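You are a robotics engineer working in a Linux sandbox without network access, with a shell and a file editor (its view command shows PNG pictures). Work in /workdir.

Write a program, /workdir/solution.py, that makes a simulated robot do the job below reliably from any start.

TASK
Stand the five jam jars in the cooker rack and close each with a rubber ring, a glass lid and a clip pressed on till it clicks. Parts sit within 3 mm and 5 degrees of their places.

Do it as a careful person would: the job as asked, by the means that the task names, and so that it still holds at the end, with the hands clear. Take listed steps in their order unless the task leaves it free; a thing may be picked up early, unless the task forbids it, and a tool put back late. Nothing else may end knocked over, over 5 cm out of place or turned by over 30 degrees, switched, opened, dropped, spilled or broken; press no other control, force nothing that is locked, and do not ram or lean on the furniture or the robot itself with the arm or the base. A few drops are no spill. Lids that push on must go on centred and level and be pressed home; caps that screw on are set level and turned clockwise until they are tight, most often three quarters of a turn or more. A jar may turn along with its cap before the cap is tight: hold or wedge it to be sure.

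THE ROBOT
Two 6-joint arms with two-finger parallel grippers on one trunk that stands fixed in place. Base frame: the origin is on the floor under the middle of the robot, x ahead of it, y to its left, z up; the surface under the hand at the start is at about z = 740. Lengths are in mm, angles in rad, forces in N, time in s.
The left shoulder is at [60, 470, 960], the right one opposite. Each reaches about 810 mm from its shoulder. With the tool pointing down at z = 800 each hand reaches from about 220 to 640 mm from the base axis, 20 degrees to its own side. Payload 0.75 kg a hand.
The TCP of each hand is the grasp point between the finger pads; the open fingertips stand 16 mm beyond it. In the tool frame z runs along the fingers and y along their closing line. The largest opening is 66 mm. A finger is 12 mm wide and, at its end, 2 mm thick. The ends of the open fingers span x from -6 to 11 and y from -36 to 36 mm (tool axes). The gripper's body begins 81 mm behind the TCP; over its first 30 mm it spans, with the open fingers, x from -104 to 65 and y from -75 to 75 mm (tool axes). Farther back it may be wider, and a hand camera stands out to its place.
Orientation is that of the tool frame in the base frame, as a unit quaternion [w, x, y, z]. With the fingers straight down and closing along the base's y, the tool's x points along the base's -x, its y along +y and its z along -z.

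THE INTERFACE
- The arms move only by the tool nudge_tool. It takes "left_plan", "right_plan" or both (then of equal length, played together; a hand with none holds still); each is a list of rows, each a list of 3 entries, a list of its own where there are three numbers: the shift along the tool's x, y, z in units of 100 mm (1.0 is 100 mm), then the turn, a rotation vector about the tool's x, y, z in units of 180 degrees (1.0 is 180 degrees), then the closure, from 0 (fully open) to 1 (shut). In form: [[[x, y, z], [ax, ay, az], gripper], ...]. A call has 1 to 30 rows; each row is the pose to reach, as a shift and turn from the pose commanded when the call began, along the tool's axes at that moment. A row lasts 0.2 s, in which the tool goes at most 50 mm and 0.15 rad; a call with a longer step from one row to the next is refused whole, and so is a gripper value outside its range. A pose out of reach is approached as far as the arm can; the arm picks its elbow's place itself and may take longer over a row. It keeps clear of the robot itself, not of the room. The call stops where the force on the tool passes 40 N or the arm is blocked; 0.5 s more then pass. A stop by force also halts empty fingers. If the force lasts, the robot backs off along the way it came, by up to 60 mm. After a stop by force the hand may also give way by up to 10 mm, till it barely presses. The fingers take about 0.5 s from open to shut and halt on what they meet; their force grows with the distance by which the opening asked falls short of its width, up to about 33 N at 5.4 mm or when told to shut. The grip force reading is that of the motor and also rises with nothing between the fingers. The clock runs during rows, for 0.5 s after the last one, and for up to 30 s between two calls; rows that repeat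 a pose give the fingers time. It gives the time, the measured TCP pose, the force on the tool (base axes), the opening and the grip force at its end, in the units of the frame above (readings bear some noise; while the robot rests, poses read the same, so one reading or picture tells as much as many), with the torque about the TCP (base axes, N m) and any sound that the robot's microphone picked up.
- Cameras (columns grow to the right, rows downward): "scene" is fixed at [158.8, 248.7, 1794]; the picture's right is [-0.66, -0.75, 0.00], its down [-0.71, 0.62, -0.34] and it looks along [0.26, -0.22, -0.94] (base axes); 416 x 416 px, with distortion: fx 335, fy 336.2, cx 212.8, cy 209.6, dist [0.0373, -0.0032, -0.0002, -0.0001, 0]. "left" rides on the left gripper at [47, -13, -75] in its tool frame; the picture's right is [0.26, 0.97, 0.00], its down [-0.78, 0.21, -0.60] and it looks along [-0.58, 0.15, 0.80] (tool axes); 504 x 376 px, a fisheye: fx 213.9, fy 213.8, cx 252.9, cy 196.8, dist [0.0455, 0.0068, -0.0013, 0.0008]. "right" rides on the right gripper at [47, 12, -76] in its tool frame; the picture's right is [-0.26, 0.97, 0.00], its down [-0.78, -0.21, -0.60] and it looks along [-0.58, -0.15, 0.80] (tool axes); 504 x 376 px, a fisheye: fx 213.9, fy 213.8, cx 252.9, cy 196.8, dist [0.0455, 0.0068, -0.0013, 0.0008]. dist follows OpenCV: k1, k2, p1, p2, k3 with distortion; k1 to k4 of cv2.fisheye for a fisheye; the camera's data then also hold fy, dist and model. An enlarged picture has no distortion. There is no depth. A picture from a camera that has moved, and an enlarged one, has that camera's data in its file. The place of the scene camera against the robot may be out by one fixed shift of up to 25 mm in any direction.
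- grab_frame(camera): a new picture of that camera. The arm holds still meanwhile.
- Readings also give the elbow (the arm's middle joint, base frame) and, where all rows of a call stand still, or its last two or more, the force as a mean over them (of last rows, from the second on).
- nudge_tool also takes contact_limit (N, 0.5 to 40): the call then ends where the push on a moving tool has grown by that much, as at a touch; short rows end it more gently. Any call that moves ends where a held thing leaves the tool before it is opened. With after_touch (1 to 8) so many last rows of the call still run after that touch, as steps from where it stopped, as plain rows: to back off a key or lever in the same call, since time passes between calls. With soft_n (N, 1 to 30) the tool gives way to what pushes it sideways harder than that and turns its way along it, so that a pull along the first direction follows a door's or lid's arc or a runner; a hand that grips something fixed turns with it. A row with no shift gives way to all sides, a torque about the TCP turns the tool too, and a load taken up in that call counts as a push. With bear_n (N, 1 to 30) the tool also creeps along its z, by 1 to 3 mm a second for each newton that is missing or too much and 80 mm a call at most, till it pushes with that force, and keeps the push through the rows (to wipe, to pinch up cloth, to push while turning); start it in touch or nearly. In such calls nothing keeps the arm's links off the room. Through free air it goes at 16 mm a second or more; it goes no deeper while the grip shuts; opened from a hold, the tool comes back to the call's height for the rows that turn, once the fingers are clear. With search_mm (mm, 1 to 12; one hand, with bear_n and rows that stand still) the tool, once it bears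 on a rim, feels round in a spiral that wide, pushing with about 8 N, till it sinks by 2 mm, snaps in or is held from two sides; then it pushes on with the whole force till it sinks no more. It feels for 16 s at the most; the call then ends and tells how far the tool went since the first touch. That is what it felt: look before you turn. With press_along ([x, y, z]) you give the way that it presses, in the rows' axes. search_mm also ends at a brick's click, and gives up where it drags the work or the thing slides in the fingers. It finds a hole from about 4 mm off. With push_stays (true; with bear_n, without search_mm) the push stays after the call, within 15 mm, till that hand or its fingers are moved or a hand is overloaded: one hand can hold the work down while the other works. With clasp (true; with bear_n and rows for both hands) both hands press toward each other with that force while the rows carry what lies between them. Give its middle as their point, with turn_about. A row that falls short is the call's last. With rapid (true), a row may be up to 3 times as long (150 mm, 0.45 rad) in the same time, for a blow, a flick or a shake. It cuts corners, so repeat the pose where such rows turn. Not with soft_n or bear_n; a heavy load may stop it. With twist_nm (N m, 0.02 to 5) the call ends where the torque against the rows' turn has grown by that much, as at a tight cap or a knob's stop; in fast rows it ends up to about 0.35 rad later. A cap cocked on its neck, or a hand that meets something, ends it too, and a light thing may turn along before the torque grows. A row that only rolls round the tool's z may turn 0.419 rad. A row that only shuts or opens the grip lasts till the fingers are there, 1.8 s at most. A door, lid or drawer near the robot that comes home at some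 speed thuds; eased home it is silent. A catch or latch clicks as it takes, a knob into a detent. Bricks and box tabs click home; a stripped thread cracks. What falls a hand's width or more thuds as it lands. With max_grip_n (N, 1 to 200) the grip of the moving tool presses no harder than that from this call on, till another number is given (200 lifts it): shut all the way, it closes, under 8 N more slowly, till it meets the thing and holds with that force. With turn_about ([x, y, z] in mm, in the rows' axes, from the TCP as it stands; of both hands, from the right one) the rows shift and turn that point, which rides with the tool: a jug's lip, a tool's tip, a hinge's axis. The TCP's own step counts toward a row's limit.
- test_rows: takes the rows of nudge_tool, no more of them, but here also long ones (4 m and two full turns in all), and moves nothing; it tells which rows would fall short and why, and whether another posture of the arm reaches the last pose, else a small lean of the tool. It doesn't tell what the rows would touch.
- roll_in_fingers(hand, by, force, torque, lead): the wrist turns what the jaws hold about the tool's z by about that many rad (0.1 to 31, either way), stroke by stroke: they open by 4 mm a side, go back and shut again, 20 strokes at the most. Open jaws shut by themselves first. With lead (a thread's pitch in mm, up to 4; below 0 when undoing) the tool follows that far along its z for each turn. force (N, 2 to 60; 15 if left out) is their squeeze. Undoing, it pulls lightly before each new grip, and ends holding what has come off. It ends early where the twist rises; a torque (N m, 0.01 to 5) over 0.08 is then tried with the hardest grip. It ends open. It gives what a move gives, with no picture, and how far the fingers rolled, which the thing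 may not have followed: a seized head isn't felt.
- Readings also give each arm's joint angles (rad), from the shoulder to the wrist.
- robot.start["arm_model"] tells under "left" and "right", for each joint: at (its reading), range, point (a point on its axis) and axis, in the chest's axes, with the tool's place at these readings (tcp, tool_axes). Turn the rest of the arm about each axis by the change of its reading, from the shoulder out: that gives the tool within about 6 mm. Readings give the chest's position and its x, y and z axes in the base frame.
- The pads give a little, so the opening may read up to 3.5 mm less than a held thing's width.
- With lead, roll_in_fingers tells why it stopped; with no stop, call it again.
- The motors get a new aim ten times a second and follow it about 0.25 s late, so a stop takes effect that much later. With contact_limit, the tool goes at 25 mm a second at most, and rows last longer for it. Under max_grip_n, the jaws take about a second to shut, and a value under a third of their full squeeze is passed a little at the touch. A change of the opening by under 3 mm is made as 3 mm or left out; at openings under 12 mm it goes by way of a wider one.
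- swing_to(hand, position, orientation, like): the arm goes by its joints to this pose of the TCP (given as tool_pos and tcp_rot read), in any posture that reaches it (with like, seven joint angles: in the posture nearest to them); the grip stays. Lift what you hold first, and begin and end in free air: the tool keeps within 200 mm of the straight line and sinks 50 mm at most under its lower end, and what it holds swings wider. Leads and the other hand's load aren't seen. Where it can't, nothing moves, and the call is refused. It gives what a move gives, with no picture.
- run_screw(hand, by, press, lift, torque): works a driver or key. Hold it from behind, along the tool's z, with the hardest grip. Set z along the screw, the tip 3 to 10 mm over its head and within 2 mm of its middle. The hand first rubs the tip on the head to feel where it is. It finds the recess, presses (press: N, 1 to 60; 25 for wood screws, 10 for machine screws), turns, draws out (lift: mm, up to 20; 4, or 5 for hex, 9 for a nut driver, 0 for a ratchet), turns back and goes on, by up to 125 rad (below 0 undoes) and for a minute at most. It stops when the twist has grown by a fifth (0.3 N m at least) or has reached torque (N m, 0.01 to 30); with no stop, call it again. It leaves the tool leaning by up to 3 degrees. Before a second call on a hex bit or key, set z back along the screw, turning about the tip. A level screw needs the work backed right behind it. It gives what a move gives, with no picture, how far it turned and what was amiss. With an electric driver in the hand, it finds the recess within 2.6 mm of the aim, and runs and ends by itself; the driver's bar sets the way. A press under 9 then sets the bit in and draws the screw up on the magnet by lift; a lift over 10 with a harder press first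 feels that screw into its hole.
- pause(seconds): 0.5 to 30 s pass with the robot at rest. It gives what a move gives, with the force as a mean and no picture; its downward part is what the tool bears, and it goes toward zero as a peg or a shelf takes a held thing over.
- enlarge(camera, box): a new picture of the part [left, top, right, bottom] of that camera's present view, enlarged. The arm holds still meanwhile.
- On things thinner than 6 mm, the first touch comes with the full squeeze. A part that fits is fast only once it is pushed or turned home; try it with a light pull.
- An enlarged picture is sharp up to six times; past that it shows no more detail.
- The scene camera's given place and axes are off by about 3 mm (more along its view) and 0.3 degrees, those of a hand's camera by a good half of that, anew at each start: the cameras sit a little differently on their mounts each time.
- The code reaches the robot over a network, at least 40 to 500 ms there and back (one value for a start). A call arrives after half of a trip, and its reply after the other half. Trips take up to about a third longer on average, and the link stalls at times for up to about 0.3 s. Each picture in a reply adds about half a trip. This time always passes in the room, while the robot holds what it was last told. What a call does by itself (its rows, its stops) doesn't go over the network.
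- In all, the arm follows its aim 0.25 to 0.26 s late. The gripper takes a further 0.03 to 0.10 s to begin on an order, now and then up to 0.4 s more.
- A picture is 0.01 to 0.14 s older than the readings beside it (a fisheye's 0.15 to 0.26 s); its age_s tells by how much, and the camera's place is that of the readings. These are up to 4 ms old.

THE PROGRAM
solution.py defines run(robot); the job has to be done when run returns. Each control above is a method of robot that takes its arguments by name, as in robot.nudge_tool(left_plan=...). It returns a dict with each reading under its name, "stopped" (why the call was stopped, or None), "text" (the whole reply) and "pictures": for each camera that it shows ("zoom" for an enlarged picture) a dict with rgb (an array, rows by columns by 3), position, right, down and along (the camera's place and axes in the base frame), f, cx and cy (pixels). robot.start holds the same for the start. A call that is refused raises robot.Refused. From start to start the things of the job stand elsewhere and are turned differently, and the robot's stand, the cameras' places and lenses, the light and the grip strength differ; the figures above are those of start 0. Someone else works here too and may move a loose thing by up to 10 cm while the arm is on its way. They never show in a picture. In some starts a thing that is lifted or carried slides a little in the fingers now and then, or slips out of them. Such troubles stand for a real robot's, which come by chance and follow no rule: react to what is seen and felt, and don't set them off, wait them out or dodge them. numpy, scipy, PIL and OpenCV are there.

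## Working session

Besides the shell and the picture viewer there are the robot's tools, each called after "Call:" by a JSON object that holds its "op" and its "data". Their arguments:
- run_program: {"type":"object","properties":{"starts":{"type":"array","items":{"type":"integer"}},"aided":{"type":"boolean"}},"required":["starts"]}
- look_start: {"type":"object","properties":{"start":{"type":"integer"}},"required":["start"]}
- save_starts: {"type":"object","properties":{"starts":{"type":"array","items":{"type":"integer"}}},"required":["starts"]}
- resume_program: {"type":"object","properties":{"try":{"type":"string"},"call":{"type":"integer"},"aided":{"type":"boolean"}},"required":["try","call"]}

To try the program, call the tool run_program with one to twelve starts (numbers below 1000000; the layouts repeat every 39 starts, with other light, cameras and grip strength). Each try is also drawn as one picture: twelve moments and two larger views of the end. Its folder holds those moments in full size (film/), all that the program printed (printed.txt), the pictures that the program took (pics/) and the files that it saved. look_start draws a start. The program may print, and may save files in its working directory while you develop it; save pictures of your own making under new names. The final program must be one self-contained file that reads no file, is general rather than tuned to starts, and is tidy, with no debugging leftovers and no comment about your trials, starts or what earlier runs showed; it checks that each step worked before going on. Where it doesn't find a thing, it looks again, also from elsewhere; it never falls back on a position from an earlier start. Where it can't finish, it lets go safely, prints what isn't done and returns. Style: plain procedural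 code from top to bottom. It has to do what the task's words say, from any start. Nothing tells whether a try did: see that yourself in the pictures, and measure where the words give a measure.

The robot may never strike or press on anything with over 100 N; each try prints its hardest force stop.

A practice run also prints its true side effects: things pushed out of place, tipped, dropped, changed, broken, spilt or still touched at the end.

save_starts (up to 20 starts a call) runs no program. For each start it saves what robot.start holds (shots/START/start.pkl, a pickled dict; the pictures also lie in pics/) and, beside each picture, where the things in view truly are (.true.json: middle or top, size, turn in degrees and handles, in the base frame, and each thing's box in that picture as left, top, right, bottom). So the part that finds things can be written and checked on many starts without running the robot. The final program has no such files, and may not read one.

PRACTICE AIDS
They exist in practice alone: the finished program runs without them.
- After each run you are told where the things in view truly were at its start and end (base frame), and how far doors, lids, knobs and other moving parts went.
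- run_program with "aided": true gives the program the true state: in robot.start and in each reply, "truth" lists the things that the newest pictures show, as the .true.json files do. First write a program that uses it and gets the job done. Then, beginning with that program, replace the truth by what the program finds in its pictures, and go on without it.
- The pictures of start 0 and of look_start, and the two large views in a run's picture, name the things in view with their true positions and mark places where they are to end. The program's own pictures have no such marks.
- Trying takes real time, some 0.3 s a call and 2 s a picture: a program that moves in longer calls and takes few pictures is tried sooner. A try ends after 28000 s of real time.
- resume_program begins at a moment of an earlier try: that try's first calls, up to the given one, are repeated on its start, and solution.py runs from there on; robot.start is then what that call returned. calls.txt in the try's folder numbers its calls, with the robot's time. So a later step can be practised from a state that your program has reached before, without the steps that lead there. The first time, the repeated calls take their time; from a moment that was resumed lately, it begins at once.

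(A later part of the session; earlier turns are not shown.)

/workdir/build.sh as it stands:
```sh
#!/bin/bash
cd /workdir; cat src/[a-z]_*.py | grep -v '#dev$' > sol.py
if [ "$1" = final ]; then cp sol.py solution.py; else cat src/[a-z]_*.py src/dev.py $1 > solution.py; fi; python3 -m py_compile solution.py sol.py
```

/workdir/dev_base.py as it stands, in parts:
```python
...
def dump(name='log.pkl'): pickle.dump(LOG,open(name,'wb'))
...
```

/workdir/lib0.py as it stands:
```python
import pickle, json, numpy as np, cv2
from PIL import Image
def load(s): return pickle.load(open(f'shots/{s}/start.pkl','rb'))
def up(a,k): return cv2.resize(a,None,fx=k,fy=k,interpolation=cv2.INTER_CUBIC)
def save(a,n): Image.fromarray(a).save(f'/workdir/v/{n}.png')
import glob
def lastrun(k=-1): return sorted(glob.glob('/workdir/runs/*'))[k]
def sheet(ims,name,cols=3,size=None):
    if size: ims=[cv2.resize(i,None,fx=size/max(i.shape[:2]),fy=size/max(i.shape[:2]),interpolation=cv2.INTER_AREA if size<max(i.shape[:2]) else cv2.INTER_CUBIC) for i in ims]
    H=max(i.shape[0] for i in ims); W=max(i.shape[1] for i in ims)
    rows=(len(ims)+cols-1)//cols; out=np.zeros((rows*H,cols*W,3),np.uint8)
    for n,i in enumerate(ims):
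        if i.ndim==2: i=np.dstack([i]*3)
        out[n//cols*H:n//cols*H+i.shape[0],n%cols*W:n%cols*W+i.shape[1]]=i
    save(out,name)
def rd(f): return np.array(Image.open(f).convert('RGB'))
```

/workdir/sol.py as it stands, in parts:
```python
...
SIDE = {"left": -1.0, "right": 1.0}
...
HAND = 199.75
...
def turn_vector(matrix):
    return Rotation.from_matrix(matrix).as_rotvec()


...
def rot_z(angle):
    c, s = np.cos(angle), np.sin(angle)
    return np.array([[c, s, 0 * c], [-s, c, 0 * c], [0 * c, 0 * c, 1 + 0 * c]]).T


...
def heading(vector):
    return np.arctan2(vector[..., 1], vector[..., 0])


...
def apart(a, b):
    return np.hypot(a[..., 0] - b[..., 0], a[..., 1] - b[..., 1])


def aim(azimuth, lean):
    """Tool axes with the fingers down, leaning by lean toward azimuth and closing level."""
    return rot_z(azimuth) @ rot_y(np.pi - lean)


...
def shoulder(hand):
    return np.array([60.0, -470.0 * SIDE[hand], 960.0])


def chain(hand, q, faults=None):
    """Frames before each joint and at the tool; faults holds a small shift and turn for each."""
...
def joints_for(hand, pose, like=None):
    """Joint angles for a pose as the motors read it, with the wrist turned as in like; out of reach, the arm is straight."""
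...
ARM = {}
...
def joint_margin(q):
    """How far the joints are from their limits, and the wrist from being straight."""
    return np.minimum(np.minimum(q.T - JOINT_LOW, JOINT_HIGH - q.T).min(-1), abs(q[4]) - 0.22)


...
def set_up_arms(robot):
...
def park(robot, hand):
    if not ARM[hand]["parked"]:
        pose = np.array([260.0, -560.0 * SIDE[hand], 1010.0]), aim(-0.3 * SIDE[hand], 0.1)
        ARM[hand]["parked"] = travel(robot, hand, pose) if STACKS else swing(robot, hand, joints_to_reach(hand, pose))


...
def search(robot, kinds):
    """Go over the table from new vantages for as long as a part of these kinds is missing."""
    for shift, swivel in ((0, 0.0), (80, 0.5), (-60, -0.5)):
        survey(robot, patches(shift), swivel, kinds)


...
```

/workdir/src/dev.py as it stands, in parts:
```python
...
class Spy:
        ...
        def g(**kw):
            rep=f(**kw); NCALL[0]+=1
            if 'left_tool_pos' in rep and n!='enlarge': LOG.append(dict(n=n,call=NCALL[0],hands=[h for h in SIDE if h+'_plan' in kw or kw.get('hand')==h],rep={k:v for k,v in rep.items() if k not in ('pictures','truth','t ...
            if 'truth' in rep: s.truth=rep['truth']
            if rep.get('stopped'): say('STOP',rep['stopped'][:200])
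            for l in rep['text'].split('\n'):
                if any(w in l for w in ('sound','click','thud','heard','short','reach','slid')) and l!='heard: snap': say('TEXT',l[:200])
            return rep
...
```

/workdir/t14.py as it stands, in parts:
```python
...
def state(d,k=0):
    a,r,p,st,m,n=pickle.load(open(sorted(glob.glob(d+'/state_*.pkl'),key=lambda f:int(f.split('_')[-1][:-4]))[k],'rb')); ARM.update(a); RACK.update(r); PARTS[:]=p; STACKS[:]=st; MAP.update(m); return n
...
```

```bash
cd /workdir && cat > t19.py <<'E'
import pickle,sys,numpy as np
np.set_printoptions(precision=2,suppress=True,linewidth=200)
L=pickle.load(open(f'runs/{sys.argv[1]}/log.pkl','rb')); a,b=int(sys.argv[2]),int(sys.argv[3])
for e in L:
    if a<=e['call']<=b:
        r=e['rep']
        for h in e['hands']:
            print(e['call'],e['n'][:5],h[0],np.round(r[h+'_tool_pos']),np.delete(r[h+'_joint angles'],2),'cmd',e['cmd'][-1] if 'cmd' in e else '', 'F',np.round(r[h+'_force']),r[h+'_finger_gap'])
E
python3 t19.py 023_start1 584 640 | cut -c1-170
```

```text
585 nudge r [442. -81. 894.] [ 0.87  0.54  1.39 -0.27  0.93  0.66] cmd [ 0.87  0.5   1.37 -0.27  0.93  0.65] F [ 0. -0. -3.] 65.5
586 swing r [282.  27. 896.] [ 1.38  0.59  1.44 -0.83  1.02 -1.52] cmd  F [0. 1. 2.] 65.5
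587 nudge r [282.  26. 896.] [ 1.38  0.59  1.44 -0.83  1.02 -1.52] cmd [ 1.39  0.58  1.43 -0.84  1.03 -1.53] F [-0.  0.  2.] 65.5
588 nudge r [282.  27. 832.] [ 1.38  0.7   1.47 -0.91  0.93 -1.4 ] cmd [ 1.38  0.75  1.48 -0.96  0.88 -1.33] F [-0.  1.  2.] 65.5
590 nudge r [284.  23. 827.] [ 1.38  0.7   1.49 -0.91  0.91 -1.4 ] cmd [ 1.38  0.78  1.49 -0.99  0.85 -1.29] F [-0.  1.  1.] 65.5
591 nudge r [285.  26. 827.] [ 1.37  0.7   1.48 -0.91  0.9  -1.4 ] cmd [ 1.38  0.81  1.48 -1.    0.82 -1.27] F [-1. -2.  2.] 65.5
592 nudge r [284.  29. 827.] [ 1.37  0.7   1.48 -0.9   0.88 -1.41] cmd [ 1.37  0.84  1.47 -1.01  0.8  -1.25] F [-1. -3.  2.] 65.5
593 nudge r [284.  32. 827.] [ 1.37  0.7   1.48 -0.9   0.88 -1.41] cmd [ 1.37  0.85  1.47 -1.03  0.78 -1.24] F [-0. -1.  1.] 65.5
594 nudge r [282.  34. 828.] [ 1.38  0.7   1.48 -0.9   0.87 -1.42] cmd [ 1.38  0.87  1.47 -1.03  0.78 -1.23] F [1. 1. 2.] 65.5
595 nudge r [282.  35. 828.] [ 1.38  0.7   1.48 -0.9   0.87 -1.42] cmd [ 1.38  0.89  1.47 -1.05  0.77 -1.22] F [-0. -0.  2.] 65.5
596 nudge r [281.  38. 828.] [ 1.38  0.7   1.48 -0.92  0.84 -1.41] cmd [ 1.38  0.91  1.46 -1.07  0.75 -1.19] F [0. 1. 2.] 65.5
597 nudge r [281.  38. 828.] [ 1.38  0.7   1.48 -0.92  0.84 -1.41] cmd [ 1.38  0.91  1.46 -1.07  0.75 -1.19] F [-0.  1.  1.] 65.5
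598 nudge r [283.  53. 941.] [ 1.38  0.55  1.35 -0.78  1.   -1.66] cmd [ 1.38  0.65  1.45 -0.93  0.84 -1.43] F [-1. -0. -3.] 65.5
599 swing r [513. -88. 932.] [ 0.74  0.89  0.6  -0.13  1.54  0.04] cmd  F [-7. -7. -1.] 65.5
600 nudge r [513. -88. 932.] [ 0.74  0.89  0.6  -0.13  1.54  0.04] cmd [ 0.74  0.88  0.58 -0.13  1.54  0.04] F [-7. -7. -1.] 65.5
602 swing r [284.  36. 854.] [ 1.39  0.67  1.46 -0.93  0.93 -1.43] cmd  F [ 2.  7. -1.] 65.5
603 nudge r [284.  36. 855.] [ 1.39  0.67  1.46 -0.93  0.93 -1.43] cmd [ 1.39  0.63  1.46 -0.94  0.93 -1.44] F [ 1.  6. -2.] 65.5
604 nudge r [284.  38. 836.] [ 1.39  0.7   1.48 -0.97  0.88 -1.38] cmd [ 1.38  0.83  1.51 -1.05  0.78 -1.23] F [0. 2. 1.] 65.5
606 nudge r [286.  35. 832.] [ 1.38  0.7   1.49 -0.98  0.87 -1.39] cmd [ 1.38  0.88  1.51 -1.07  0.77 -1.19] F [-0.  2.  1.] 65.5
607 nudge r [287.  40. 837.] [ 1.38  0.69  1.49 -0.99  0.85 -1.38] cmd [ 1.38  0.9   1.5  -1.09  0.75 -1.15] F [ 0. -0.  2.] 65.5
608 nudge r [291.  42. 837.] [ 1.37  0.7   1.48 -1.    0.84 -1.39] cmd [ 1.37  0.93  1.5  -1.1   0.73 -1.14] F [0. 2. 2.] 65.5
609 nudge r [289.  42. 836.] [ 1.37  0.69  1.49 -0.99  0.83 -1.4 ] cmd [ 1.37  0.95  1.49 -1.08  0.73 -1.14] F [1. 1. 1.] 65.5
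610 nudge r [286.  43. 835.] [ 1.38  0.7   1.48 -0.99  0.84 -1.39] cmd [ 1.38  0.96  1.49 -1.08  0.74 -1.12] F [-0. -2.  1.] 65.5
611 nudge r [286.  47. 838.] [ 1.38  0.7   1.48 -1.01  0.83 -1.38] cmd [ 1.38  0.98  1.48 -1.09  0.74 -1.1 ] F [0. 2. 2.] 65.5
612 nudge r [290.  45. 839.] [ 1.37  0.7   1.48 -1.    0.83 -1.37] cmd [ 1.38  1.01  1.47 -1.1   0.74 -1.07] F [-0.  1.  2.] 65.5
613 nudge r [290.  45. 838.] [ 1.37  0.7   1.48 -1.    0.83 -1.37] cmd [ 1.38  1.01  1.47 -1.1   0.74 -1.07] F [0. 1. 2.] 65.5
614 nudge r [292.  76. 965.] [ 1.38  0.56  1.31 -0.89  0.94 -1.66] cmd [ 1.37  0.74  1.46 -1.02  0.8  -1.31] F [ 0. -2. -2.] 65.5
615 swing r [513. -94. 870.] [ 0.74  0.99  0.61 -0.14  1.52  0.13] cmd  F [-8. -7. -0.] 65.5
616 nudge r [513. -93. 870.] [ 0.74  0.99  0.61 -0.14  1.52  0.13] cmd [ 0.74  0.98  0.59 -0.14  1.52  0.13] F [-8. -8. -1.] 65.5
618 nudge r [ 541. -128.  797.] [ 0.7   1.13  0.58 -0.27  1.46  0.29] cmd [ 0.74  1.12  0.6  -0.25  1.46  0.3 ] F [ 5. -2.  2.] 66.1
619 swing r [432. -44. 881.] [ 1.05  0.73  1.19 -0.66  1.15 -0.45] cmd  F [ 4.  7. -2.] 65.5
620 nudge r [432. -44. 881.] [ 1.05  0.72  1.19 -0.66  1.15 -0.45] cmd [ 1.05  0.68  1.19 -0.66  1.14 -0.46] F [ 4.  7. -2.] 65.5
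621 nudge r [305.  22. 829.] [ 1.35  0.73  1.44 -0.93  0.94 -1.27] cmd [ 1.39  0.7   1.47 -0.95  0.92 -1.36] F [4. 7. 3.] 65.5
622 nudge r [305.  22. 829.] [ 1.35  0.73  1.44 -0.93  0.94 -1.27] cmd [ 1.39  0.7   1.47 -0.95  0.92 -1.36] F [3. 7. 3.] 65.5
623 nudge r [305.  22. 829.] [ 1.35  0.73  1.44 -0.93  0.94 -1.27] cmd [ 1.38  0.92  1.52 -1.07  0.78 -1.16] F [3. 6. 3.] 65.5
625 nudge r [300.  22. 830.] [ 1.36  0.73  1.44 -0.93  0.96 -1.26] cmd [ 1.39  0.94  1.53 -1.1   0.75 -1.16] F [1. 4. 2.] 65.5
626 nudge r [296.  25. 834.] [ 1.37  0.73  1.43 -0.92  0.98 -1.26] cmd [ 1.4   0.98  1.53 -1.09  0.73 -1.18] F [-0. -2.  2.] 65.5
627 nudge r [291.  26. 836.] [ 1.38  0.73  1.42 -0.92  1.   -1.24] cmd [ 1.4   1.01  1.53 -1.11  0.72 -1.17] F [-0.  2.  2.] 65.5
628 nudge r [294.  21. 838.] [ 1.38  0.73  1.42 -0.93  1.02 -1.24] cmd [ 1.4   1.03  1.54 -1.14  0.72 -1.17] F [0. 1. 2.] 65.5
629 nudge r [298.  13. 838.] [ 1.37  0.72  1.44 -0.94  1.03 -1.23] cmd [ 1.4   1.04  1.55 -1.15  0.71 -1.19] F [-0.  1.  2.] 65.5
630 nudge r [295.  20. 834.] [ 1.38  0.73  1.44 -0.94  1.   -1.26] cmd [ 1.4   1.05  1.54 -1.16  0.68 -1.2 ] F [-1. -4.  1.] 65.5
631 nudge r [294.  12. 841.] [ 1.38  0.71  1.45 -0.95  1.04 -1.25] cmd [ 1.41  1.08  1.54 -1.18  0.67 -1.2 ] F [-1.  1.  3.] 65.5
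632 nudge r [294.  11. 841.] [ 1.38  0.71  1.45 -0.95  1.04 -1.25] cmd [ 1.41  1.08  1.54 -1.18  0.67 -1.2 ] F [0. 1. 0.] 65.5
633 nudge r [307.  -5. 976.] [ 1.39  0.56  1.31 -0.97  1.38 -1.3 ] cmd [ 1.41  0.82  1.52 -1.08  0.93 -1.26] F [ 0.  1. -3.] 65.5
634 swing r [ 502. -102.  797.] [ 0.77  1.08  0.69 -0.21  1.45  0.02] cmd  F [-6. -5.  1.] 65.5
635 nudge r [ 502. -101.  797.] [ 0.77  1.08  0.69 -0.21  1.45  0.02] cmd [ 0.77  1.06  0.68 -0.21  1.44  0.03] F [-3. -5.  0.] 65.5
637 nudge r [ 510. -108.  777.] [ 0.79  1.08  0.77 -0.34  1.34  0.06] cmd [ 0.79  1.15  0.78 -0.4   1.43  0.06] F [ 1. -0.  3.] 65.9
638 nudge r [ 515. -107.  776.] [ 0.8   1.06  0.82 -0.4   1.28  0.07] cmd [ 0.82  1.11  0.87 -0.49  1.35  0.06] F [-1. -3.  2.] 65.3
639 nudge r [ 519. -103.  778.] [ 0.82  1.04  0.87 -0.48  1.22  0.08] cmd [ 0.83  1.09  0.92 -0.55  1.29  0.06] F [-0. -2.  3.] 65.2
640 nudge l [457.   1. 984.] [0.87 0.78 0.65 0.   1.38 0.01] cmd [0.88 0.79 0.59 0.   1.39 0.01] F [-7.  8. -3.] 65.7
```

```bash
cd /workdir && cat > exp/body.py <<'E'
def main(robot):
    set_up_arms(robot); park(robot,'right'); park(robot,'left')
    rng=np.random.default_rng(0); out=[]
    for k in range(260):
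        hand=['left','right'][k%2]; s=SIDE[hand]
        for _ in range(200):
            y=s*rng.uniform(-420,160); z=rng.uniform(745,960); az=heading(np.array([250,y,0])-shoulder(hand))+rng.uniform(-1.3,1.3); lean=np.radians(rng.uniform(-45,55)); roll=rng.choice([0,0,0,rng.uniform(-1.5,1.5)])
            x0=rng.uniform(330,420)
            poses=[(np.array([x,y,z]),aim(az,lean)@rot_z(roll)) for x in x0-10*np.arange(29)]
            qs=[joints_for(hand,p) for p in poses]
            ok=[joint_margin(q)>0.02 for q in qs]
            n=ok.index(False) if False in ok else 29
            if n>14: break
        poses=poses[:n]; place,axes=ARM[hand]['sent']
        rows=[[(axes.T@(p-place)/100).tolist(),(turn_vector(axes.T@a)/np.pi).tolist(),0.0] for p,a in poses]
        try: r=robot.r.test_rows(**{hand+'_plan':rows}); t=r['text']
        except robot.Refused as e: t='REFUSED '+str(e); r={}
        out.append((hand,poses,t,{k:v for k,v in r.items() if k!='text'}))
    pickle.dump(out,open('body.pkl','wb'))
E
./build.sh exp/body.py
```

```text
(no output)
```

Call:
{"op": "run_program", "data": {"starts": [4]}}

```text
start 4: the program ran to its end; ended at 24 s after 264 calls; force stops 0; side effects: none; picture: runs/024_start4/film.png
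truly, at the start (base frame, mm): cooker rack middle [421.0, -34.0, 761.0], turned -91.0 degrees; jam jar middle [532.0, 322.0, 773.0], turned -83.0 degrees; rubber ring middle [547.0, -236.0, 761.0], turned -78.0 degrees; glass lid middle [337.0, -213.0, 745.0], turned -17.0 degrees; jam jar middle [377.0, 153.0, 773.0], turned 150.0 degrees; rubber ring middle [535.0, -318.0, 761.0], turned -133.0 degrees; glass lid middle [340.0, -374.0, 745.0], turned 145.0 degrees; jam jar middle [707.0, 208.0, 773.0], turned -93.0 degrees; rubber ring middle [522.0, -405.0, 761.0], turned -93.0 degrees; glass lid middle [244.0, -325.0, 745.0], turned 100.0 degrees; jam jar middle [446.0, 311.0, 773.0], turned 64.0 degrees; rubber ring middle [463.0, -269.0, 761.0], turned -58.0 degrees; glass lid middle [231.0, -50.0, 745.0], turned -28.0 degrees; jam jar middle [648.0, 327.0, 773.0], turned -87.0 degrees; rubber ring middle [450.0, -350.0, 761.0], turned -113.0 degrees; glass lid middle [254.0, -176.0, 745.0], turned -9.0 degrees
truly, at the end (base frame, mm): cooker rack middle [421.0, -34.0, 761.0], turned -91.0 degrees; jam jar middle [532.0, 322.0, 773.0], turned -83.0 degrees; rubber ring middle [547.0, -236.0, 761.0], turned -78.0 degrees; glass lid middle [337.0, -213.0, 745.0], turned -17.0 degrees; jam jar middle [377.0, 153.0, 773.0], turned 150.0 degrees; rubber ring middle [535.0, -318.0, 761.0], turned -133.0 degrees; glass lid middle [340.0, -374.0, 745.0], turned 145.0 degrees; jam jar middle [707.0, 208.0, 773.0], turned -93.0 degrees; rubber ring middle [522.0, -405.0, 761.0], turned -93.0 degrees; glass lid middle [244.0, -325.0, 745.0], turned 100.0 degrees; jam jar middle [446.0, 311.0, 773.0], turned 64.0 degrees; rubber ring middle [463.0, -269.0, 761.0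], turned -58.0 degrees; glass lid middle [231.0, -50.0, 745.0], turned -28.0 degrees; jam jar middle [648.0, 327.0, 773.0], turned -87.0 degrees; rubber ring middle [450.0, -350.0, 761.0], turned -113.0 degrees; glass lid middle [254.0, -176.0, 745.0], turned -9.0 degrees
```

```bash
cd /workdir; cat runs/024_start4/out.txt | tail -3; python3 - <<'E'
import pickle
o=pickle.load(open('runs/024_start4/body.pkl','rb'))
for h,p,t,r in o[:6]: print(h,len(p),p[0][0].round(),t[:500].replace('\n',' | '),list(r)[:8]);print()
E
```

```text
[4] real 56.34 cpu 2.68
[4] DONE []
left 29 [385.  51. 803.] left hand would fall short: row 10, 11, 12, 13, 14, 15, 16, 17, 18, 19, 20, 21, 22, 23, 24, 25, 26, 27, 28, 29 (row 10: the arm would meet the robot's body; short by 12.0 mm and 0.0 rad; no clear posture reaches the last pose from here) ['stopped', 'left hand would fall short', 'pictures']

right 29 [ 368. -401.  902.] right hand would fall short: row 18, 19, 20, 21, 22, 23, 24, 25, 26, 27, 28, 29 (row 18: the arm would meet the robot's body; short by 12.0 mm and 0.0 rad; no clear posture reaches the last pose from here) ['stopped', 'right hand would fall short', 'pictures']

left 29 [414.   2. 858.] every row is in reach ['stopped', 'every row is in reach', 'pictures']

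right 29 [ 410. -212.  868.] every row is in reach ['stopped', 'every row is in reach', 'pictures']

left 26 [352. 288. 879.] every row is in reach ['stopped', 'every row is in reach', 'pictures']

right 29 [ 357. -390.  832.] right hand would fall short: row 16, 17, 18, 19, 20, 21, 22, 23, 24, 25, 26, 27, 28, 29 (row 16: the arm would meet the robot's body; short by 5.0 mm and 0.0 rad; no clear posture reaches the last pose from here) ['stopped', 'right hand would fall short', 'pictures']
```

```bash
cd /workdir && cat > t20.py <<'E'
import pickle,re
from sol import *
np.set_printoptions(precision=0,suppress=True,linewidth=200)
o=pickle.load(open('runs/024_start4/body.pkl','rb'))
B=[];G=[]
for h,P,t,r in o:
    m=re.search(r'\(row (\d+): ([^;]*); short by ([\d.]+) mm and ([\d.]+)',t)
    if 'every row' in t: G+=[(h,p) for p in P]; continue
    if not m or 'body' not in m.group(2): print(t[:200]); continue
    k=int(m.group(1))-1
    if k==0: B.append((h,P[0],-1)); continue
    G+=[(h,p) for p in P[:k]]; B.append((h,P[k],float(m.group(3))))
print(len(B),len(G))
pickle.dump((B,G),open('body2.pkl','wb'))
rows=[]
for h,p,s in B:
    if s<0: continue
    q=joints_for(h,p); f=chain(h,q); m=np.array([1,-SIDE[h],1])
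    rows.append(np.r_[f[2][0]*m,f[4][0]*m,p[0]*m,s])
rows=np.array(rows); rows=rows[np.argsort(rows[:,4])]
for r in rows[::2]: print('elb',r[:3],'wr',r[3:6],'tcp',r[6:9],r[9])
E
python3 t20.py | head -90
```

```text
right hand would fall short: row 1, 2, 3, 4, 5, 6, 7, 8, 9, 10, 11, 12, 13, 14, 15, 16, 17, 18, 19, 20, 21, 22, 23, 24, 25, 26, 27, 28, 29 (row 1: joint 6 at its end (1 is at the shoulder); short by 1
left hand would fall short: row 1, 10, 11, 12, 13, 14, 15, 16, 17, 18, 19, 20, 21, 22, 23, 24, 25, 26, 27, 28, 29 (row 1: joint 6 at its end (1 is at the shoulder); short by 37.0 mm and 0.105 rad; no 
right hand would fall short: row 16, 17, 18, 19, 20, 21, 22, 23, 24, 25 (row 16: joint 4 at its end (1 is at the shoulder); short by 13.0 mm and 0.017 rad; another posture of the arm reaches the last 
right hand would fall short: row 1, 2, 3, 4, 5, 6, 7, 8, 9, 10, 11, 12, 13, 14, 15, 16, 17, 18, 19, 20, 21, 22, 23, 24, 25, 26, 27, 28, 29 (row 1: joint 6 at its end (1 is at the shoulder); short by 2
right hand would fall short: row 1, 2, 3, 4, 5, 6, 7, 8, 9, 10, 11, 12, 13, 14, 15, 16, 17, 18, 19, 20, 21, 22, 23, 24 (row 1: joint 6 at its end (1 is at the shoulder); short by 85.0 mm and 0.157 rad
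left hand would fall short: row 14, 15, 16, 17, 18, 19, 20, 21, 22, 23, 24, 25, 26, 27, 28, 29 (row 14: joint 4, 6 at its end (1 is at the shoulder); short by 12.0 mm and 0.017 rad; another posture of
152 5236
elb [  99.  217. 1128.] wr [ 142.  -66. 1040.] tcp [201. -17. 855.] 10.0
elb [ 108.  194. 1083.] wr [153. -61. 933.] tcp [ 269. -111.  778.] 11.0
elb [ 131.  205. 1095.] wr [199. -48. 948.] tcp [295.  51. 803.] 12.0
elb [ 131.  226. 1130.] wr [ 208.  -36. 1006.] tcp [223. -84. 813.] 12.0
elb [ 107.  227. 1139.] wr [156. -26. 984.] tcp [227. -23. 797.] 8.0
elb [ 136.  221. 1121.] wr [210. -21. 960.] tcp [241. 104. 807.] 8.0
elb [  98.  228. 1143.] wr [137. -14. 969.] tcp [226. -72. 800.] 10.0
elb [ 146.  232. 1132.] wr [231.  -6. 971.] tcp [233. -11. 771.] 11.0
elb [  82.  255. 1177.] wr [ 108.    3. 1016.] tcp [189.   2. 833.] 5.0
elb [ 144.  243. 1147.] wr [232.   6. 984.] tcp [189.   9. 789.] 7.0
elb [ 124.  246. 1158.] wr [189.  18. 974.] tcp [249.  -0. 784.] 5.0
elb [ 130.  242. 1152.] wr [197.  22. 960.] tcp [263.  22. 771.] 4.0
elb [ 172.  237. 1124.] wr [272.  31. 931.] tcp [232. 140. 768.] 12.0
elb [ 135.  268. 1178.] wr [ 222.   33. 1013.] tcp [221.  29. 813.] 10.0
elb [ 158.  257. 1157.] wr [247.  66. 944.] tcp [222.  80. 746.] 7.0
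elb [ 144.  277. 1182.] wr [235.  68. 986.] tcp [231. 118. 792.] 6.0
elb [ 147.  285. 1187.] wr [ 248.   70. 1004.] tcp [212. 171. 836.] 8.0
elb [ 156.  273. 1173.] wr [248.  83. 960.] tcp [252.  93. 760.] 4.0
elb [ 167.  264. 1159.] wr [260.  86. 936.] tcp [244.  28. 746.] 6.0
elb [ 146.  281. 1185.] wr [231.  95. 966.] tcp [234. 101. 766.] 11.0
elb [ 126.  317. 1216.] wr [ 219.  100. 1031.] tcp [214. 159. 840.] 4.0
elb [ 135.  298. 1202.] wr [219. 108. 985.] tcp [228.  85. 787.] 11.0
elb [ 149.  302. 1200.] wr [249. 113. 989.] tcp [230.  55. 799.] 4.0
elb [ 135.  308. 1208.] wr [223. 117. 994.] tcp [202. 122. 795.] 4.0
elb [ 144.  303. 1202.] wr [234. 125. 978.] tcp [235. 124. 778.] 4.0
elb [ 144.  309. 1206.] wr [238. 130. 985.] tcp [229.  47. 803.] 4.0
elb [ 136.  327. 1219.] wr [ 238.  134. 1013.] tcp [193. 124. 819.] 7.0
elb [ 120.  334. 1227.] wr [ 206.  139. 1016.] tcp [217.  58. 834.] 4.0
elb [ 136.  306. 1207.] wr [211. 143. 967.] tcp [237. 147. 769.] 5.0
elb [ 143.  317. 1211.] wr [233. 149. 980.] tcp [235. 147. 780.] 7.0
elb [ 208.  294. 1162.] wr [329. 151. 928.] tcp [201. 209. 786.] 9.0
elb [ 101.  340. 1234.] wr [ 160.  155. 1006.] tcp [236. 110. 826.] 7.0
elb [ 149.  313. 1207.] wr [235. 161. 963.] tcp [234. 162. 763.] 8.0
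elb [ 122.  352. 1235.] wr [ 221.  166. 1021.] tcp [209. 175. 822.] 9.0
elb [ 128.  354. 1235.] wr [ 235.  170. 1023.] tcp [212. 120. 831.] 8.0
elb [ 178.  327. 1203.] wr [305. 173. 979.] tcp [186. 170. 818.] 11.0
elb [ 175.  302. 1188.] wr [260. 180. 928.] tcp [233.  67. 765.] 11.0
elb [ 147.  339. 1222.] wr [244. 193. 979.] tcp [233. 216. 781.] 9.0
elb [ 149.  336. 1220.] wr [242. 198. 970.] tcp [238. 192. 770.] 4.0
elb [ 142.  344. 1227.] wr [234. 200. 980.] tcp [228. 230. 783.] 13.0
elb [ 140.  363. 1235.] wr [ 253.  211. 1002.] tcp [214. 248. 810.] 10.0
elb [ 114.  367. 1243.] wr [193. 215. 997.] tcp [237. 159. 810.] 4.0
elb [ 165.  328. 1210.] wr [248. 218. 943.] tcp [227. 112. 775.] 11.0
elb [ 161.  333. 1214.] wr [242. 224. 947.] tcp [243. 218. 747.] 12.0
elb [ 173.  339. 1213.] wr [270. 226. 952.] tcp [220. 144. 777.] 7.0
elb [ 190.  331. 1199.] wr [285. 228. 934.] tcp [215. 215. 748.] 6.0
elb [ 110.  401. 1254.] wr [ 235.  230. 1041.] tcp [184. 221. 848.] 4.0
elb [ 134.  367. 1239.] wr [231. 233. 988.] tcp [218. 152. 807.] 14.0
elb [ 107.  392. 1252.] wr [ 201.  237. 1013.] tcp [195. 294. 822.] 8.0
elb [ 183.  361. 1218.] wr [319. 240. 979.] tcp [206. 263. 816.] 13.0
elb [ 135.  377. 1241.] wr [231. 257. 983.] tcp [227. 191. 795.] 9.0
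elb [  98.  408. 1257.] wr [ 187.  262. 1011.] tcp [205. 268. 812.] 7.0
elb [ 130.  387. 1246.] wr [232. 268. 991.] tcp [223. 222. 796.] 14.0
elb [  66.  363. 1247.] wr [ 72. 278. 959.] tcp [218. 216. 838.] 7.0
elb [  78.  430. 1263.] wr [ 141.  287. 1006.] tcp [213. 355. 832.] 10.0
elb [ 167.  368. 1228.] wr [243. 297. 946.] tcp [231. 229. 759.] 8.0
elb [ 137.  397. 1247.] wr [240. 299. 982.] tcp [228. 264. 786.] 11.0
elb [  90.  433. 1262.] wr [ 188.  309. 1007.] tcp [206. 314. 809.] 4.0
elb [ 123.  422. 1256.] wr [ 270.  312. 1018.] tcp [209. 370. 837.] 5.0
elb [ 140.  403. 1248.] wr [229. 328. 971.] tcp [231. 345. 772.] 10.0
elb [  37.  493. 1264.] wr [ 195.  333. 1065.] tcp [101. 338. 889.] 10.0
elb [  45.  558. 1253.] wr [  82.  338. 1052.] tcp [198. 401. 902.] 12.0
elb [  50.  582. 1245.] wr [  71.  347. 1059.] tcp [197. 383. 908.] 6.0
elb [  60.  470. 1266.] wr [ 207.  353. 1032.] tcp [209. 269. 851.] 5.0
elb [ 131.  424. 1254.] wr [235. 356. 981.] tcp [230. 396. 785.] 11.0
elb [  76.  598. 1238.] wr [  46.  362. 1054.] tcp [110. 321. 869.] 12.0
elb [  65.  466. 1266.] wr [ 186.  364. 1011.] tcp [233. 414. 823.] 10.0
elb [  -1.  546. 1250.] wr [ 142.  368. 1055.] tcp [195. 358. 863.] 5.0
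elb [  13.  635. 1213.] wr [  88.  372. 1091.] tcp [166. 383. 907.] 5.0
elb [ 161.  413. 1243.] wr [222. 378. 951.] tcp [246. 413. 756.] 12.0
elb [  58.  471. 1266.] wr [ 221.  400. 1024.] tcp [209. 411. 825.] 9.0
elb [ 111.  458. 1261.] wr [241. 429. 993.] tcp [214. 408. 796.] 10.0
elb [-161.  539. 1160.] wr [ 120.  451. 1105.] tcp [173. 399. 920.] 8.0
elb [ -56.  479. 1243.] wr [ 167.  462. 1043.] tcp [202. 384. 862.] 11.0
elb [ 100.  471. 1263.] wr [226. 474. 991.] tcp [238. 394. 809.] 8.0
elb [ 197.  475. 1234.] wr [303. 479. 953.] tcp [207. 391. 802.] 8.0
```

```bash
cd /workdir && cat > t21.py <<'E'
import pickle
from sol import *
from scipy.optimize import differential_evolution
np.set_printoptions(precision=0,suppress=True,linewidth=200)
B,G=pickle.load(open('runs/../body2.pkl','rb'))
B=[(h,p) for h,p,s in B if s>=0]
def pts(L):
    return np.array([p[0] for h,p in L]),np.array([p[1] for h,p in L]),np.array([chain(h,joints_for(h,p))[2][0] for h,p in L])
PB,PG=pts(B),pts(G)
def dist(w,X,Z): 
    a,b=w[...,0]-X,w[...,2]-Z
    return np.hypot(np.maximum(a,0),np.maximum(b,0))+np.minimum(np.maximum(a,b),0)
def room(P,v):
    X,Z,z1,r1,z2,r2,z3,r3,r0=v
    t=lambda z:P[0]+z*P[1][:,:,2]
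    return np.min([dist(t(0),X,Z)-r0,dist(t(z1),X,Z)-r1,dist(t(z2),X,Z)-r2,dist(t(z3),X,Z)-r3],0)
def loss(v): return np.clip(room(PB,v)+1,0,30).mean()+3*np.clip(-room(PG,v)+1,0,30).sum()/len(B)/3
r=differential_evolution(loss,[(50,200),(800,1000),(-90,-20),(0,150),(-160,-80),(0,150),(-260,-160),(0,150),(0,120)],seed=1,maxiter=150,popsize=12,tol=1e-4)
print(r.x,r.fun); print(np.sort(room(PB,r.x))); print(np.sort(room(PG,r.x))[:40])
E
OMP_NUM_THREADS=1 timeout 500 python3 t21.py
```

```text
[ 196.  839.  -69.   43. -138.   25. -172.   11.   11.] 7.56206222257344
[-36. -27. -24. -23. -23. -20. -20. -19. -19. -18. -17. -17. -17. -16. -15. -15. -14. -14. -13. -13. -12. -12. -12. -11. -11. -10. -10. -10.  -9.  -9.  -9.  -9.  -8.  -8.  -8.  -8.  -8.  -7.  -7.
  -7.  -6.  -6.  -6.  -6.  -6.  -6.  -5.  -5.  -5.  -5.  -5.  -4.  -4.  -4.  -4.  -4.  -4.  -4.  -4.  -4.  -3.  -3.  -3.  -3.  -3.  -3.  -3.  -2.  -2.  -2.  -2.  -2.  -2.  -2.  -2.  -1.  -1.  -1.
  -1.  -1.  -1.  -1.  -1.  -0.   0.   0.   0.   1.   1.   1.   1.   1.   1.   2.   2.   2.   2.   2.   2.   2.   3.   3.   3.   3.   3.   3.   4.   4.   4.   4.   4.   4.   5.   5.   5.   6.   6.
   6.   7.   7.   7.   7.   7.   7.   8.   8.   9.   9.   9.  10.  10.  10.  11.  11.  12.  13.  13.  14.  15.  19.  20.  25.  39.  50.  52.  57.  59.  61.  70.  76.  95. 107.]
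[-26. -21. -18. -17. -17. -17. -16. -15. -14. -12. -12. -11. -10. -10. -10.  -9.  -9.  -8.  -8.  -7.  -7.  -7.  -7.  -6.  -6.  -5.  -5.  -5.  -4.  -3.  -3.  -3.  -3.  -3.  -3.  -3.  -3.  -3.  -2.
  -2.]
```

```bash
cd /workdir && cat > t21.py <<'E'
import pickle
from sol import *
from scipy.optimize import differential_evolution
np.set_printoptions(precision=0,suppress=True,linewidth=200)
B,G=pickle.load(open('runs/../body2.pkl','rb'))
B=[(h,p) for h,p,s in B if s>=0]
G=[g for g in G if g[1][0][0]<330]
def pts(L):
    return np.array([p[0] for h,p in L]),np.array([p[1] for h,p in L]),np.array([chain(h,joints_for(h,p))[2][0] for h,p in L])
PB,PG=pts(B),pts(G)
def dist(w,X,Z): 
    a,b=w[...,0]-X,w[...,2]-Z
    return np.hypot(np.maximum(a,0),np.maximum(b,0))+np.minimum(np.maximum(a,b),0)
def parts(P,v):
    X,Z,z1,r1,r0,hy,hx,hx2,X2,Y2,Z2,zf=v
    t=lambda x,y,z:P[0]+P[1]@np.array([x,y,z])
    W=t(0,0,-HAND)
    def col(w):
        d=np.stack([w[:,0]-X2,abs(w[:,1])-Y2,w[:,2]-Z2]); return np.linalg.norm(np.maximum(d,0),axis=0)+np.minimum(d.max(0),0)
    return np.array([np.minimum(dist(t(0,33,zf),X,Z),dist(t(0,-33,zf),X,Z))-r0,np.minimum(dist(t(0,hy,z1),X,Z),dist(t(0,-hy,z1),X,Z))-r1,dist(t(hx,0,z1),X,Z)-r1,dist(t(hx2,0,z1),X,Z)-r1,col(W)-40])
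room=lambda P,v:parts(P,v).min(0)
def loss(v): return (np.clip(room(PB,v)+1,0,25).sum()+np.clip(-room(PG,v)+1,0,25).sum())/len(B)
r=differential_evolution(loss,[(100,220),(780,950),(-140,-50),(0,80),(0,60),(0,90),(-120,0),(0,90),(0,200),(0,200),(850,1200),(-40,16)],seed=1,maxiter=250,popsize=10,tol=1e-4)
print(r.x,r.fun); print(np.sort(room(PB,r.x))); print(np.sort(room(PG,r.x))[:40]); print(np.bincount(parts(PB,r.x).argmin(0)))
for (h,p),d in zip(B,room(PB,r.x)):
    if d>12: q=joints_for(h,p); f=chain(h,q); print(h,round(d),p[0],f[4][0],f[2][0],np.degrees(q))
E
OMP_NUM_THREADS=1 timeout 550 python3 t21.py
```

```text
[161. 827. -74.  63.  30.  25. -33.   1. 142. 199. 852.  -2.] 3.6708877829667466
[-23. -21. -15. -15. -13. -13. -12. -12. -12. -12. -11. -11. -11. -10. -10. -10.  -9.  -9.  -9.  -9.  -9.  -9.  -8.  -8.  -8.  -8.  -8.  -8.  -8.  -8.  -8.  -8.  -8.  -8.  -7.  -7.  -7.  -7.  -7.
  -7.  -7.  -7.  -6.  -6.  -6.  -6.  -6.  -6.  -6.  -6.  -6.  -6.  -6.  -5.  -5.  -5.  -5.  -5.  -5.  -5.  -5.  -5.  -5.  -5.  -5.  -5.  -4.  -4.  -4.  -4.  -4.  -4.  -4.  -4.  -3.  -3.  -3.  -3.
  -3.  -3.  -3.  -3.  -3.  -2.  -2.  -2.  -2.  -2.  -2.  -2.  -2.  -2.  -2.  -2.  -1.  -1.  -1.  -1.  -1.  -1.  -1.  -1.  -1.  -1.  -1.  -1.  -1.  -0.  -0.  -0.   0.   0.   0.   0.   1.   1.   1.
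   1.   1.   1.   2.   2.   2.   2.   2.   2.   3.   3.   3.   3.   3.   3.   4.   4.   6.   6.   9.  12.  14.  14.  15.  19.  29.  44.  49.  52.  52.  53.  57.  70.  90. 101.]
[-15. -11.  -7.  -7.  -6.  -6.  -5.  -5.  -4.  -4.  -4.  -4.  -3.  -3.  -3.  -3.  -2.  -2.  -2.  -2.  -1.  -1.  -1.  -1.  -1.  -0.  -0.   0.   0.   0.   1.   1.   1.   1.   1.   1.   1.   1.   1.
   1.]
[67 76  4  3  2]
left 19 [295.  51. 803.] [199. -48. 948.] [ 131.  205. 1095.] [ 75.  53.  67. -36.  87. -49.]
right 49 [ 198. -401.  902.] [  82. -338. 1052.] [  45. -558. 1253.] [ 81. -28. 160. -42.  70. 131.]
right 44 [ 184. -404.  900.] [ 122. -322. 1071.] [  31. -540. 1256.] [ 67. -26. 154. -28.  71. 134.]
left 70 [101. 382. 926.] [ 101.  345. 1122.] [  13.  612. 1227.] [ 72. -41. 151.  -3.  80.  -5.]
right 12 [ 233. -414.  823.] [ 186. -364. 1011.] [  65. -466. 1266.] [ 40. -10. 158. -36.  36. 117.]
left 29 [101. 338. 889.] [ 195.  333. 1065.] [  37.  493. 1264.] [ 45. -17. 149.  20.  71.  50.]
left 14 [196. 366. 869.] [ 164.  478. 1031.] [ -43.  462. 1248.] [  -5.  -31.  167.   50.   48. -115.]
left 14 [110. 321. 869.] [  46.  362. 1054.] [  76.  598. 1238.] [ 97. -36. 164. -28.  46.  83.]
right 52 [ 150. -375.  911.] [  82. -337. 1094.] [  39. -596. 1238.] [ 81. -36. 155. -23.  71. 103.]
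left 90 [175. 412. 945.] [  84.  499. 1100.] [-104.  267. 1119.] [-51. -70. 164.  39.  90. -96.]
left 53 [173. 399. 920.] [ 120.  451. 1105.] [-161.  539. 1160.] [  17.  -61.  161.   11.   61. -100.]
right 57 [ 197. -383.  908.] [  71. -347. 1059.] [  50. -582. 1245.] [ 85. -33. 161. -44.  68. 124.]
right 52 [ 166. -383.  907.] [  88. -372. 1091.] [  13. -635. 1213.] [ 74. -45. 160. -25.  65.  93.]
left 101 [118. 371. 957.] [ 114.  470. 1130.] [-186.  471. 1142.] [  0. -65. 157.  30.  87. -89.]
right 15 [263. -22. 771.] [197. -22. 960.] [ 130. -242. 1152.] [ 73.  40.  90. -26.  47.  90.]
```

```bash
cd /workdir && cat > t22.py <<'E'
import pickle
from sol import *
np.set_printoptions(precision=0,suppress=True,linewidth=200)
B,G=pickle.load(open('body2.pkl','rb'))
def pts(L): return np.array([p[0] for h,p in L]),np.array([p[1] for h,p in L])
PB,PG=pts([(h,p) for h,p,s in B if s>=0]),pts(G)
for name,P in (('B',PB),('G',PG)):
    W=P[0]-HAND*P[1][:,:,2]; m=(abs(W[:,1])<110)&(W[:,0]<215)&(W[:,2]<1060)
    W=W[m]; print(name,len(W)); o=np.argsort(W[:,0]+0.8*W[:,2])[:24]; print(W[o].T)
E
python3 t22.py; python3 - <<'E'
from PIL import Image
im=Image.open('/workdir/runs/024_start4/film.png'); print(im.size)
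E
```

```text
B 21
[[  93.  135.  153.  162.  137.  108.  138.  191.  156.  178.  189.  199.  197.  189.  142.  210.  213.  213.  208.  189.  195.]
 [ -32.   66.   61.  -21.   14.    3.   49.    5.   26.  -65.   48.  -48.  -22.  -18.  -66.  -21.  -86.  109.   36.  -18.   -9.]
 [ 978.  944.  933.  929.  969. 1016.  998.  934.  984.  973.  960.  948.  960.  974. 1040.  960.  986.  995. 1006. 1038. 1044.]]
G 218
[[ -14.   -4.    6.   16.   26.   20.   36.   30.   46.   40.   56.   50.   46.   66.  103.   60.   56.   48.   76.  113.   70.  145.   66.   58.]
 [  32.   32.   32.   32.   32.  -34.   32.  -34.   32.  -34.   32.  -34.   21.   32.  -32.  -34.   21.   40.   32.  -32.  -34.   66.   21.   40.]
 [1020. 1020. 1020. 1020. 1020. 1033. 1020. 1033. 1020. 1033. 1020. 1033. 1044. 1020.  978. 1033. 1044. 1055. 1020.  978. 1033.  944. 1044. 1055.]]
(1280, 1000)
```

```bash
cd /workdir && cat > t21.py <<'E'
import pickle
from sol import *
from scipy.optimize import differential_evolution
np.set_printoptions(precision=0,suppress=True,linewidth=200)
B,G=pickle.load(open('body2.pkl','rb'))
far=lambda h,p:joints_for(h,p)[2]<2.6
B=[(h,p) for h,p,s in B if s>=0 and far(h,p)]
G=[g for g in G if g[1][0][0]<330 and far(*g)]
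def pts(L): return np.array([p[0] for h,p in L]),np.array([p[1] for h,p in L])
PB,PG=pts(B),pts(G)
def parts(P,v):
    X,Z,z1,r1,r0,hy,zf,X2,Y2,Z2,z2,r2,x2,z3,r3=v
    t=lambda x,y,z:P[0]+P[1]@np.array([x,y,z])
    def box(w,X,Y,Z):
        d=np.stack([w[:,0]-X,abs(w[:,1])-Y,w[:,2]-Z]); return np.linalg.norm(np.maximum(d,0),axis=0)+np.minimum(d.max(0),0)
    out=[]
    for b in ((X,900,Z),(X2,Y2,Z2)):
        out+=[np.minimum(box(t(0,33,zf),*b),box(t(0,-33,zf),*b))-r0,np.minimum(box(t(0,hy,z1),*b),box(t(0,-hy,z1),*b))-r1,box(t(x2,0,z2),*b)-r2,box(t(0,0,z3),*b)-r3]
    return np.array(out)
room=lambda P,v:parts(P,v).min(0)
def loss(v): return (np.clip(room(PB,v)+1,0,25).sum()+np.clip(-room(PG,v)+1,0,25).sum())/len(B)
r=differential_evolution(loss,[(120,200),(780,900),(-120,-50),(20,90),(0,60),(0,60),(-40,16),(80,220),(0,250),(780,960),(-170,-70),(20,90),(-80,80),(-230,-130),(20,80)],seed=2,maxiter=300,popsize=8,tol=1e-4)
print(r.x,r.fun); print(np.sort(room(PB,r.x))); print(np.sort(room(PG,r.x))[:40]); print(np.bincount(parts(PB,r.x).argmin(0)))
for (h,p),d in zip(B,room(PB,r.x)):
    if d>6: q=joints_for(h,p); f=chain(h,q); print(h,round(d),p[0],f[4][0],p[1][:,0]*100,np.degrees(q))
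E
OMP_NUM_THREADS=1 timeout 550 python3 t21.py
```

```text
[ 162.  831.  -76.   62.   27.   21.   -3.  170.  169.  808. -105.   66.  -45. -179.   40.] 1.3070604588439412
[-24. -21. -13. -13. -12. -12. -12. -11. -11. -10. -10. -10. -10.  -9.  -9.  -9.  -9.  -9.  -8.  -8.  -8.  -8.  -8.  -8.  -7.  -7.  -7.  -7.  -7.  -7.  -7.  -7.  -7.  -7.  -7.  -6.  -6.  -6.  -6.
  -6.  -6.  -6.  -6.  -6.  -6.  -6.  -6.  -5.  -5.  -5.  -5.  -5.  -5.  -5.  -5.  -5.  -5.  -4.  -4.  -4.  -4.  -4.  -4.  -4.  -4.  -4.  -4.  -4.  -3.  -3.  -3.  -3.  -3.  -3.  -3.  -3.  -3.  -3.
  -3.  -3.  -2.  -2.  -2.  -2.  -2.  -2.  -1.  -1.  -1.  -1.  -1.  -1.  -1.  -1.  -1.  -1.  -1.  -1.  -1.  -1.  -1.  -1.  -0.   1.   1.   1.   1.   1.   1.   1.   2.   2.   2.   2.   3.   3.   3.
   3.   4.  14.]
[-16. -11.  -8.  -6.  -3.  -3.  -3.  -3.  -3.  -2.  -2.  -2.  -2.  -2.  -1.  -1.  -1.  -1.  -1.  -0.  -0.   1.   1.   1.   1.   1.   1.   1.   1.   1.   1.   1.   1.   1.   1.   1.   1.   1.   1.
   1.]
[37 49  5  2 13 14]
right 14 [263. -22. 771.] [197. -22. 960.] [-94.   0. -33.] [ 73.  40.  90. -26.  47.  90.]
```

```bash
cd /workdir && cat t14.py t15b.py; cat > t23.py <<'E'
from t14 import *
np.set_printoptions(precision=2,suppress=True,linewidth=200)
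for s in range(10):
    state(f'018_start{s}',-1) if False else None
import glob,pickle
for s in range(10):
    f=glob.glob(f'runs/018_start{s}/state*.pkl'); a,r,p,st,m,n=pickle.load(open(f[0],'rb'))
    out=[]
    for x in p:
        if x['kind']=='clip': out.append((round(apart(x['pose'][0],shoulder('left'))),*np.round(x['pose'][0][:2]).astype(int).tolist(),round(np.degrees(heading(x['pose'][1][:,0])))))
    print(s,np.round(r['centre'][:2]),sorted(out)[::-1])
E
python3 t23.py
```

```text
import pickle,sys,glob
from sol import *
from lib0 import *
from t12 import plan_picture
def state(d,k=0):
    a,r,p,st,m,n=pickle.load(open(sorted(glob.glob(d+'/state_*.pkl'),key=lambda f:int(f.split('_')[-1][:-4]))[k],'rb')); ARM.update(a); RACK.update(r); PARTS[:]=p; STACKS[:]=st; MAP.update(m); return n
if __name__=='__main__':
  ims=[]
  for d in sys.argv[1:]:
    d='runs/'+d; state(d); ims.append(plan_picture([v for v in pickle.load(open(d+'/views.pkl','rb')) if v['tag']=='survey']))
    print(d,[(p['kind'],p['pose'][0].round(),round(p['quality'],2)) for p in PARTS if p['quality']<.75])
  sheet(ims,'a',2)
import pickle,sys,glob,time
from sol import *
from t14 import state
def show(m):
    return f"{m['hand'][0].upper()}{np.degrees(np.arcsin(-m['hold'][1][2,0])):.0f}:{m['cost']:.1f}"+(f"@{np.degrees(heading(m['end'][1][:,0])):.0f}" if m['stack'] else f">({m['end'][0][0]:.0f},{m['end'][0][1]:.0f})")
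for d in sys.argv[1:]:
    state('runs/'+d); drop_false_parts(); STACKS.sort(key=lambda s:-s['place'][0]); [st.update(tab=0,done=1) for st in STACKS]
    PARTS[:]=[p for p in PARTS if p['kind']!='jar']; out=[]; t=time.time()
    for st in sorted(STACKS,key=lambda s:-apart(s["place"],shoulder("right"))):
        for _ in range(3):
            m=plan_move([p for p in PARTS if p['kind']=='ring'],st)
            if m is None: out.append('NONE'); break
            out.append(show(m))
            if m['stack'] is st: forget(m['part']); st['done']+=1; break
            m['part']['pose']=m['end']
        out.append('|')
    print(d,RACK['centre'].round(),' '.join(out),f'{time.time()-t:.0f}s',flush=True)
0 [478. -21.] [(535, 260, -26, -148), (482, 539, 422, -19), (409, 339, 170, -20), (397, 429, 324, -16), (325, 350, 324, -12)]
1 [510. -63.] [(605, 544, 107, 82), (600, 320, -71, 144), (502, 291, 24, -175), (491, 473, 204, 80), (335, 371, 346, -153)]
2 [506.  46.] [(680, 712, 277, 100), (409, 305, 143, 25), (308, 360, 400, 86), (291, 294, 297, 107), (215, 254, 376, 161)]
3 [533. 109.] [(700, 758, 521, -128), (430, 341, 145, 162), (374, 411, 342, -36), (352, 409, 516, 5), (268, 323, 421, 44)]
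4 [418. -44.] [(475, 245, 33, 86), (399, 451, 394, -37), (369, 344, 234, 89), (368, 269, 168, -33), (311, 340, 335, -178)]
5 [485. -53.] [(554, 311, -24, -38), (494, 550, 409, 119), (442, 415, 206, 175), (435, 361, 156, -12), (339, 315, 246, -32)]
6 [454.  20.] [(506, 563, 416, -56), (424, 280, 107, -51), (421, 467, 365, -144), (325, 367, 364, 107), (214, 270, 429, 160)]
7 [494.  64.] [(595, 628, 292, 160), (541, 592, 374, -178), (401, 416, 287, 109), (338, 302, 233, -112), (286, 346, 449, 0)]
8 [558. -21.] [(753, 806, 361, 177), (482, 514, 307, -17), (473, 428, 173, -83), (463, 518, 403, -165), (308, 342, 346, -155)]
9 [456. 130.] [(677, 628, 102, 16), (577, 617, 619, -50), (453, 505, 551, -124), (325, 287, 238, -174), (269, 298, 595, 144)]
```

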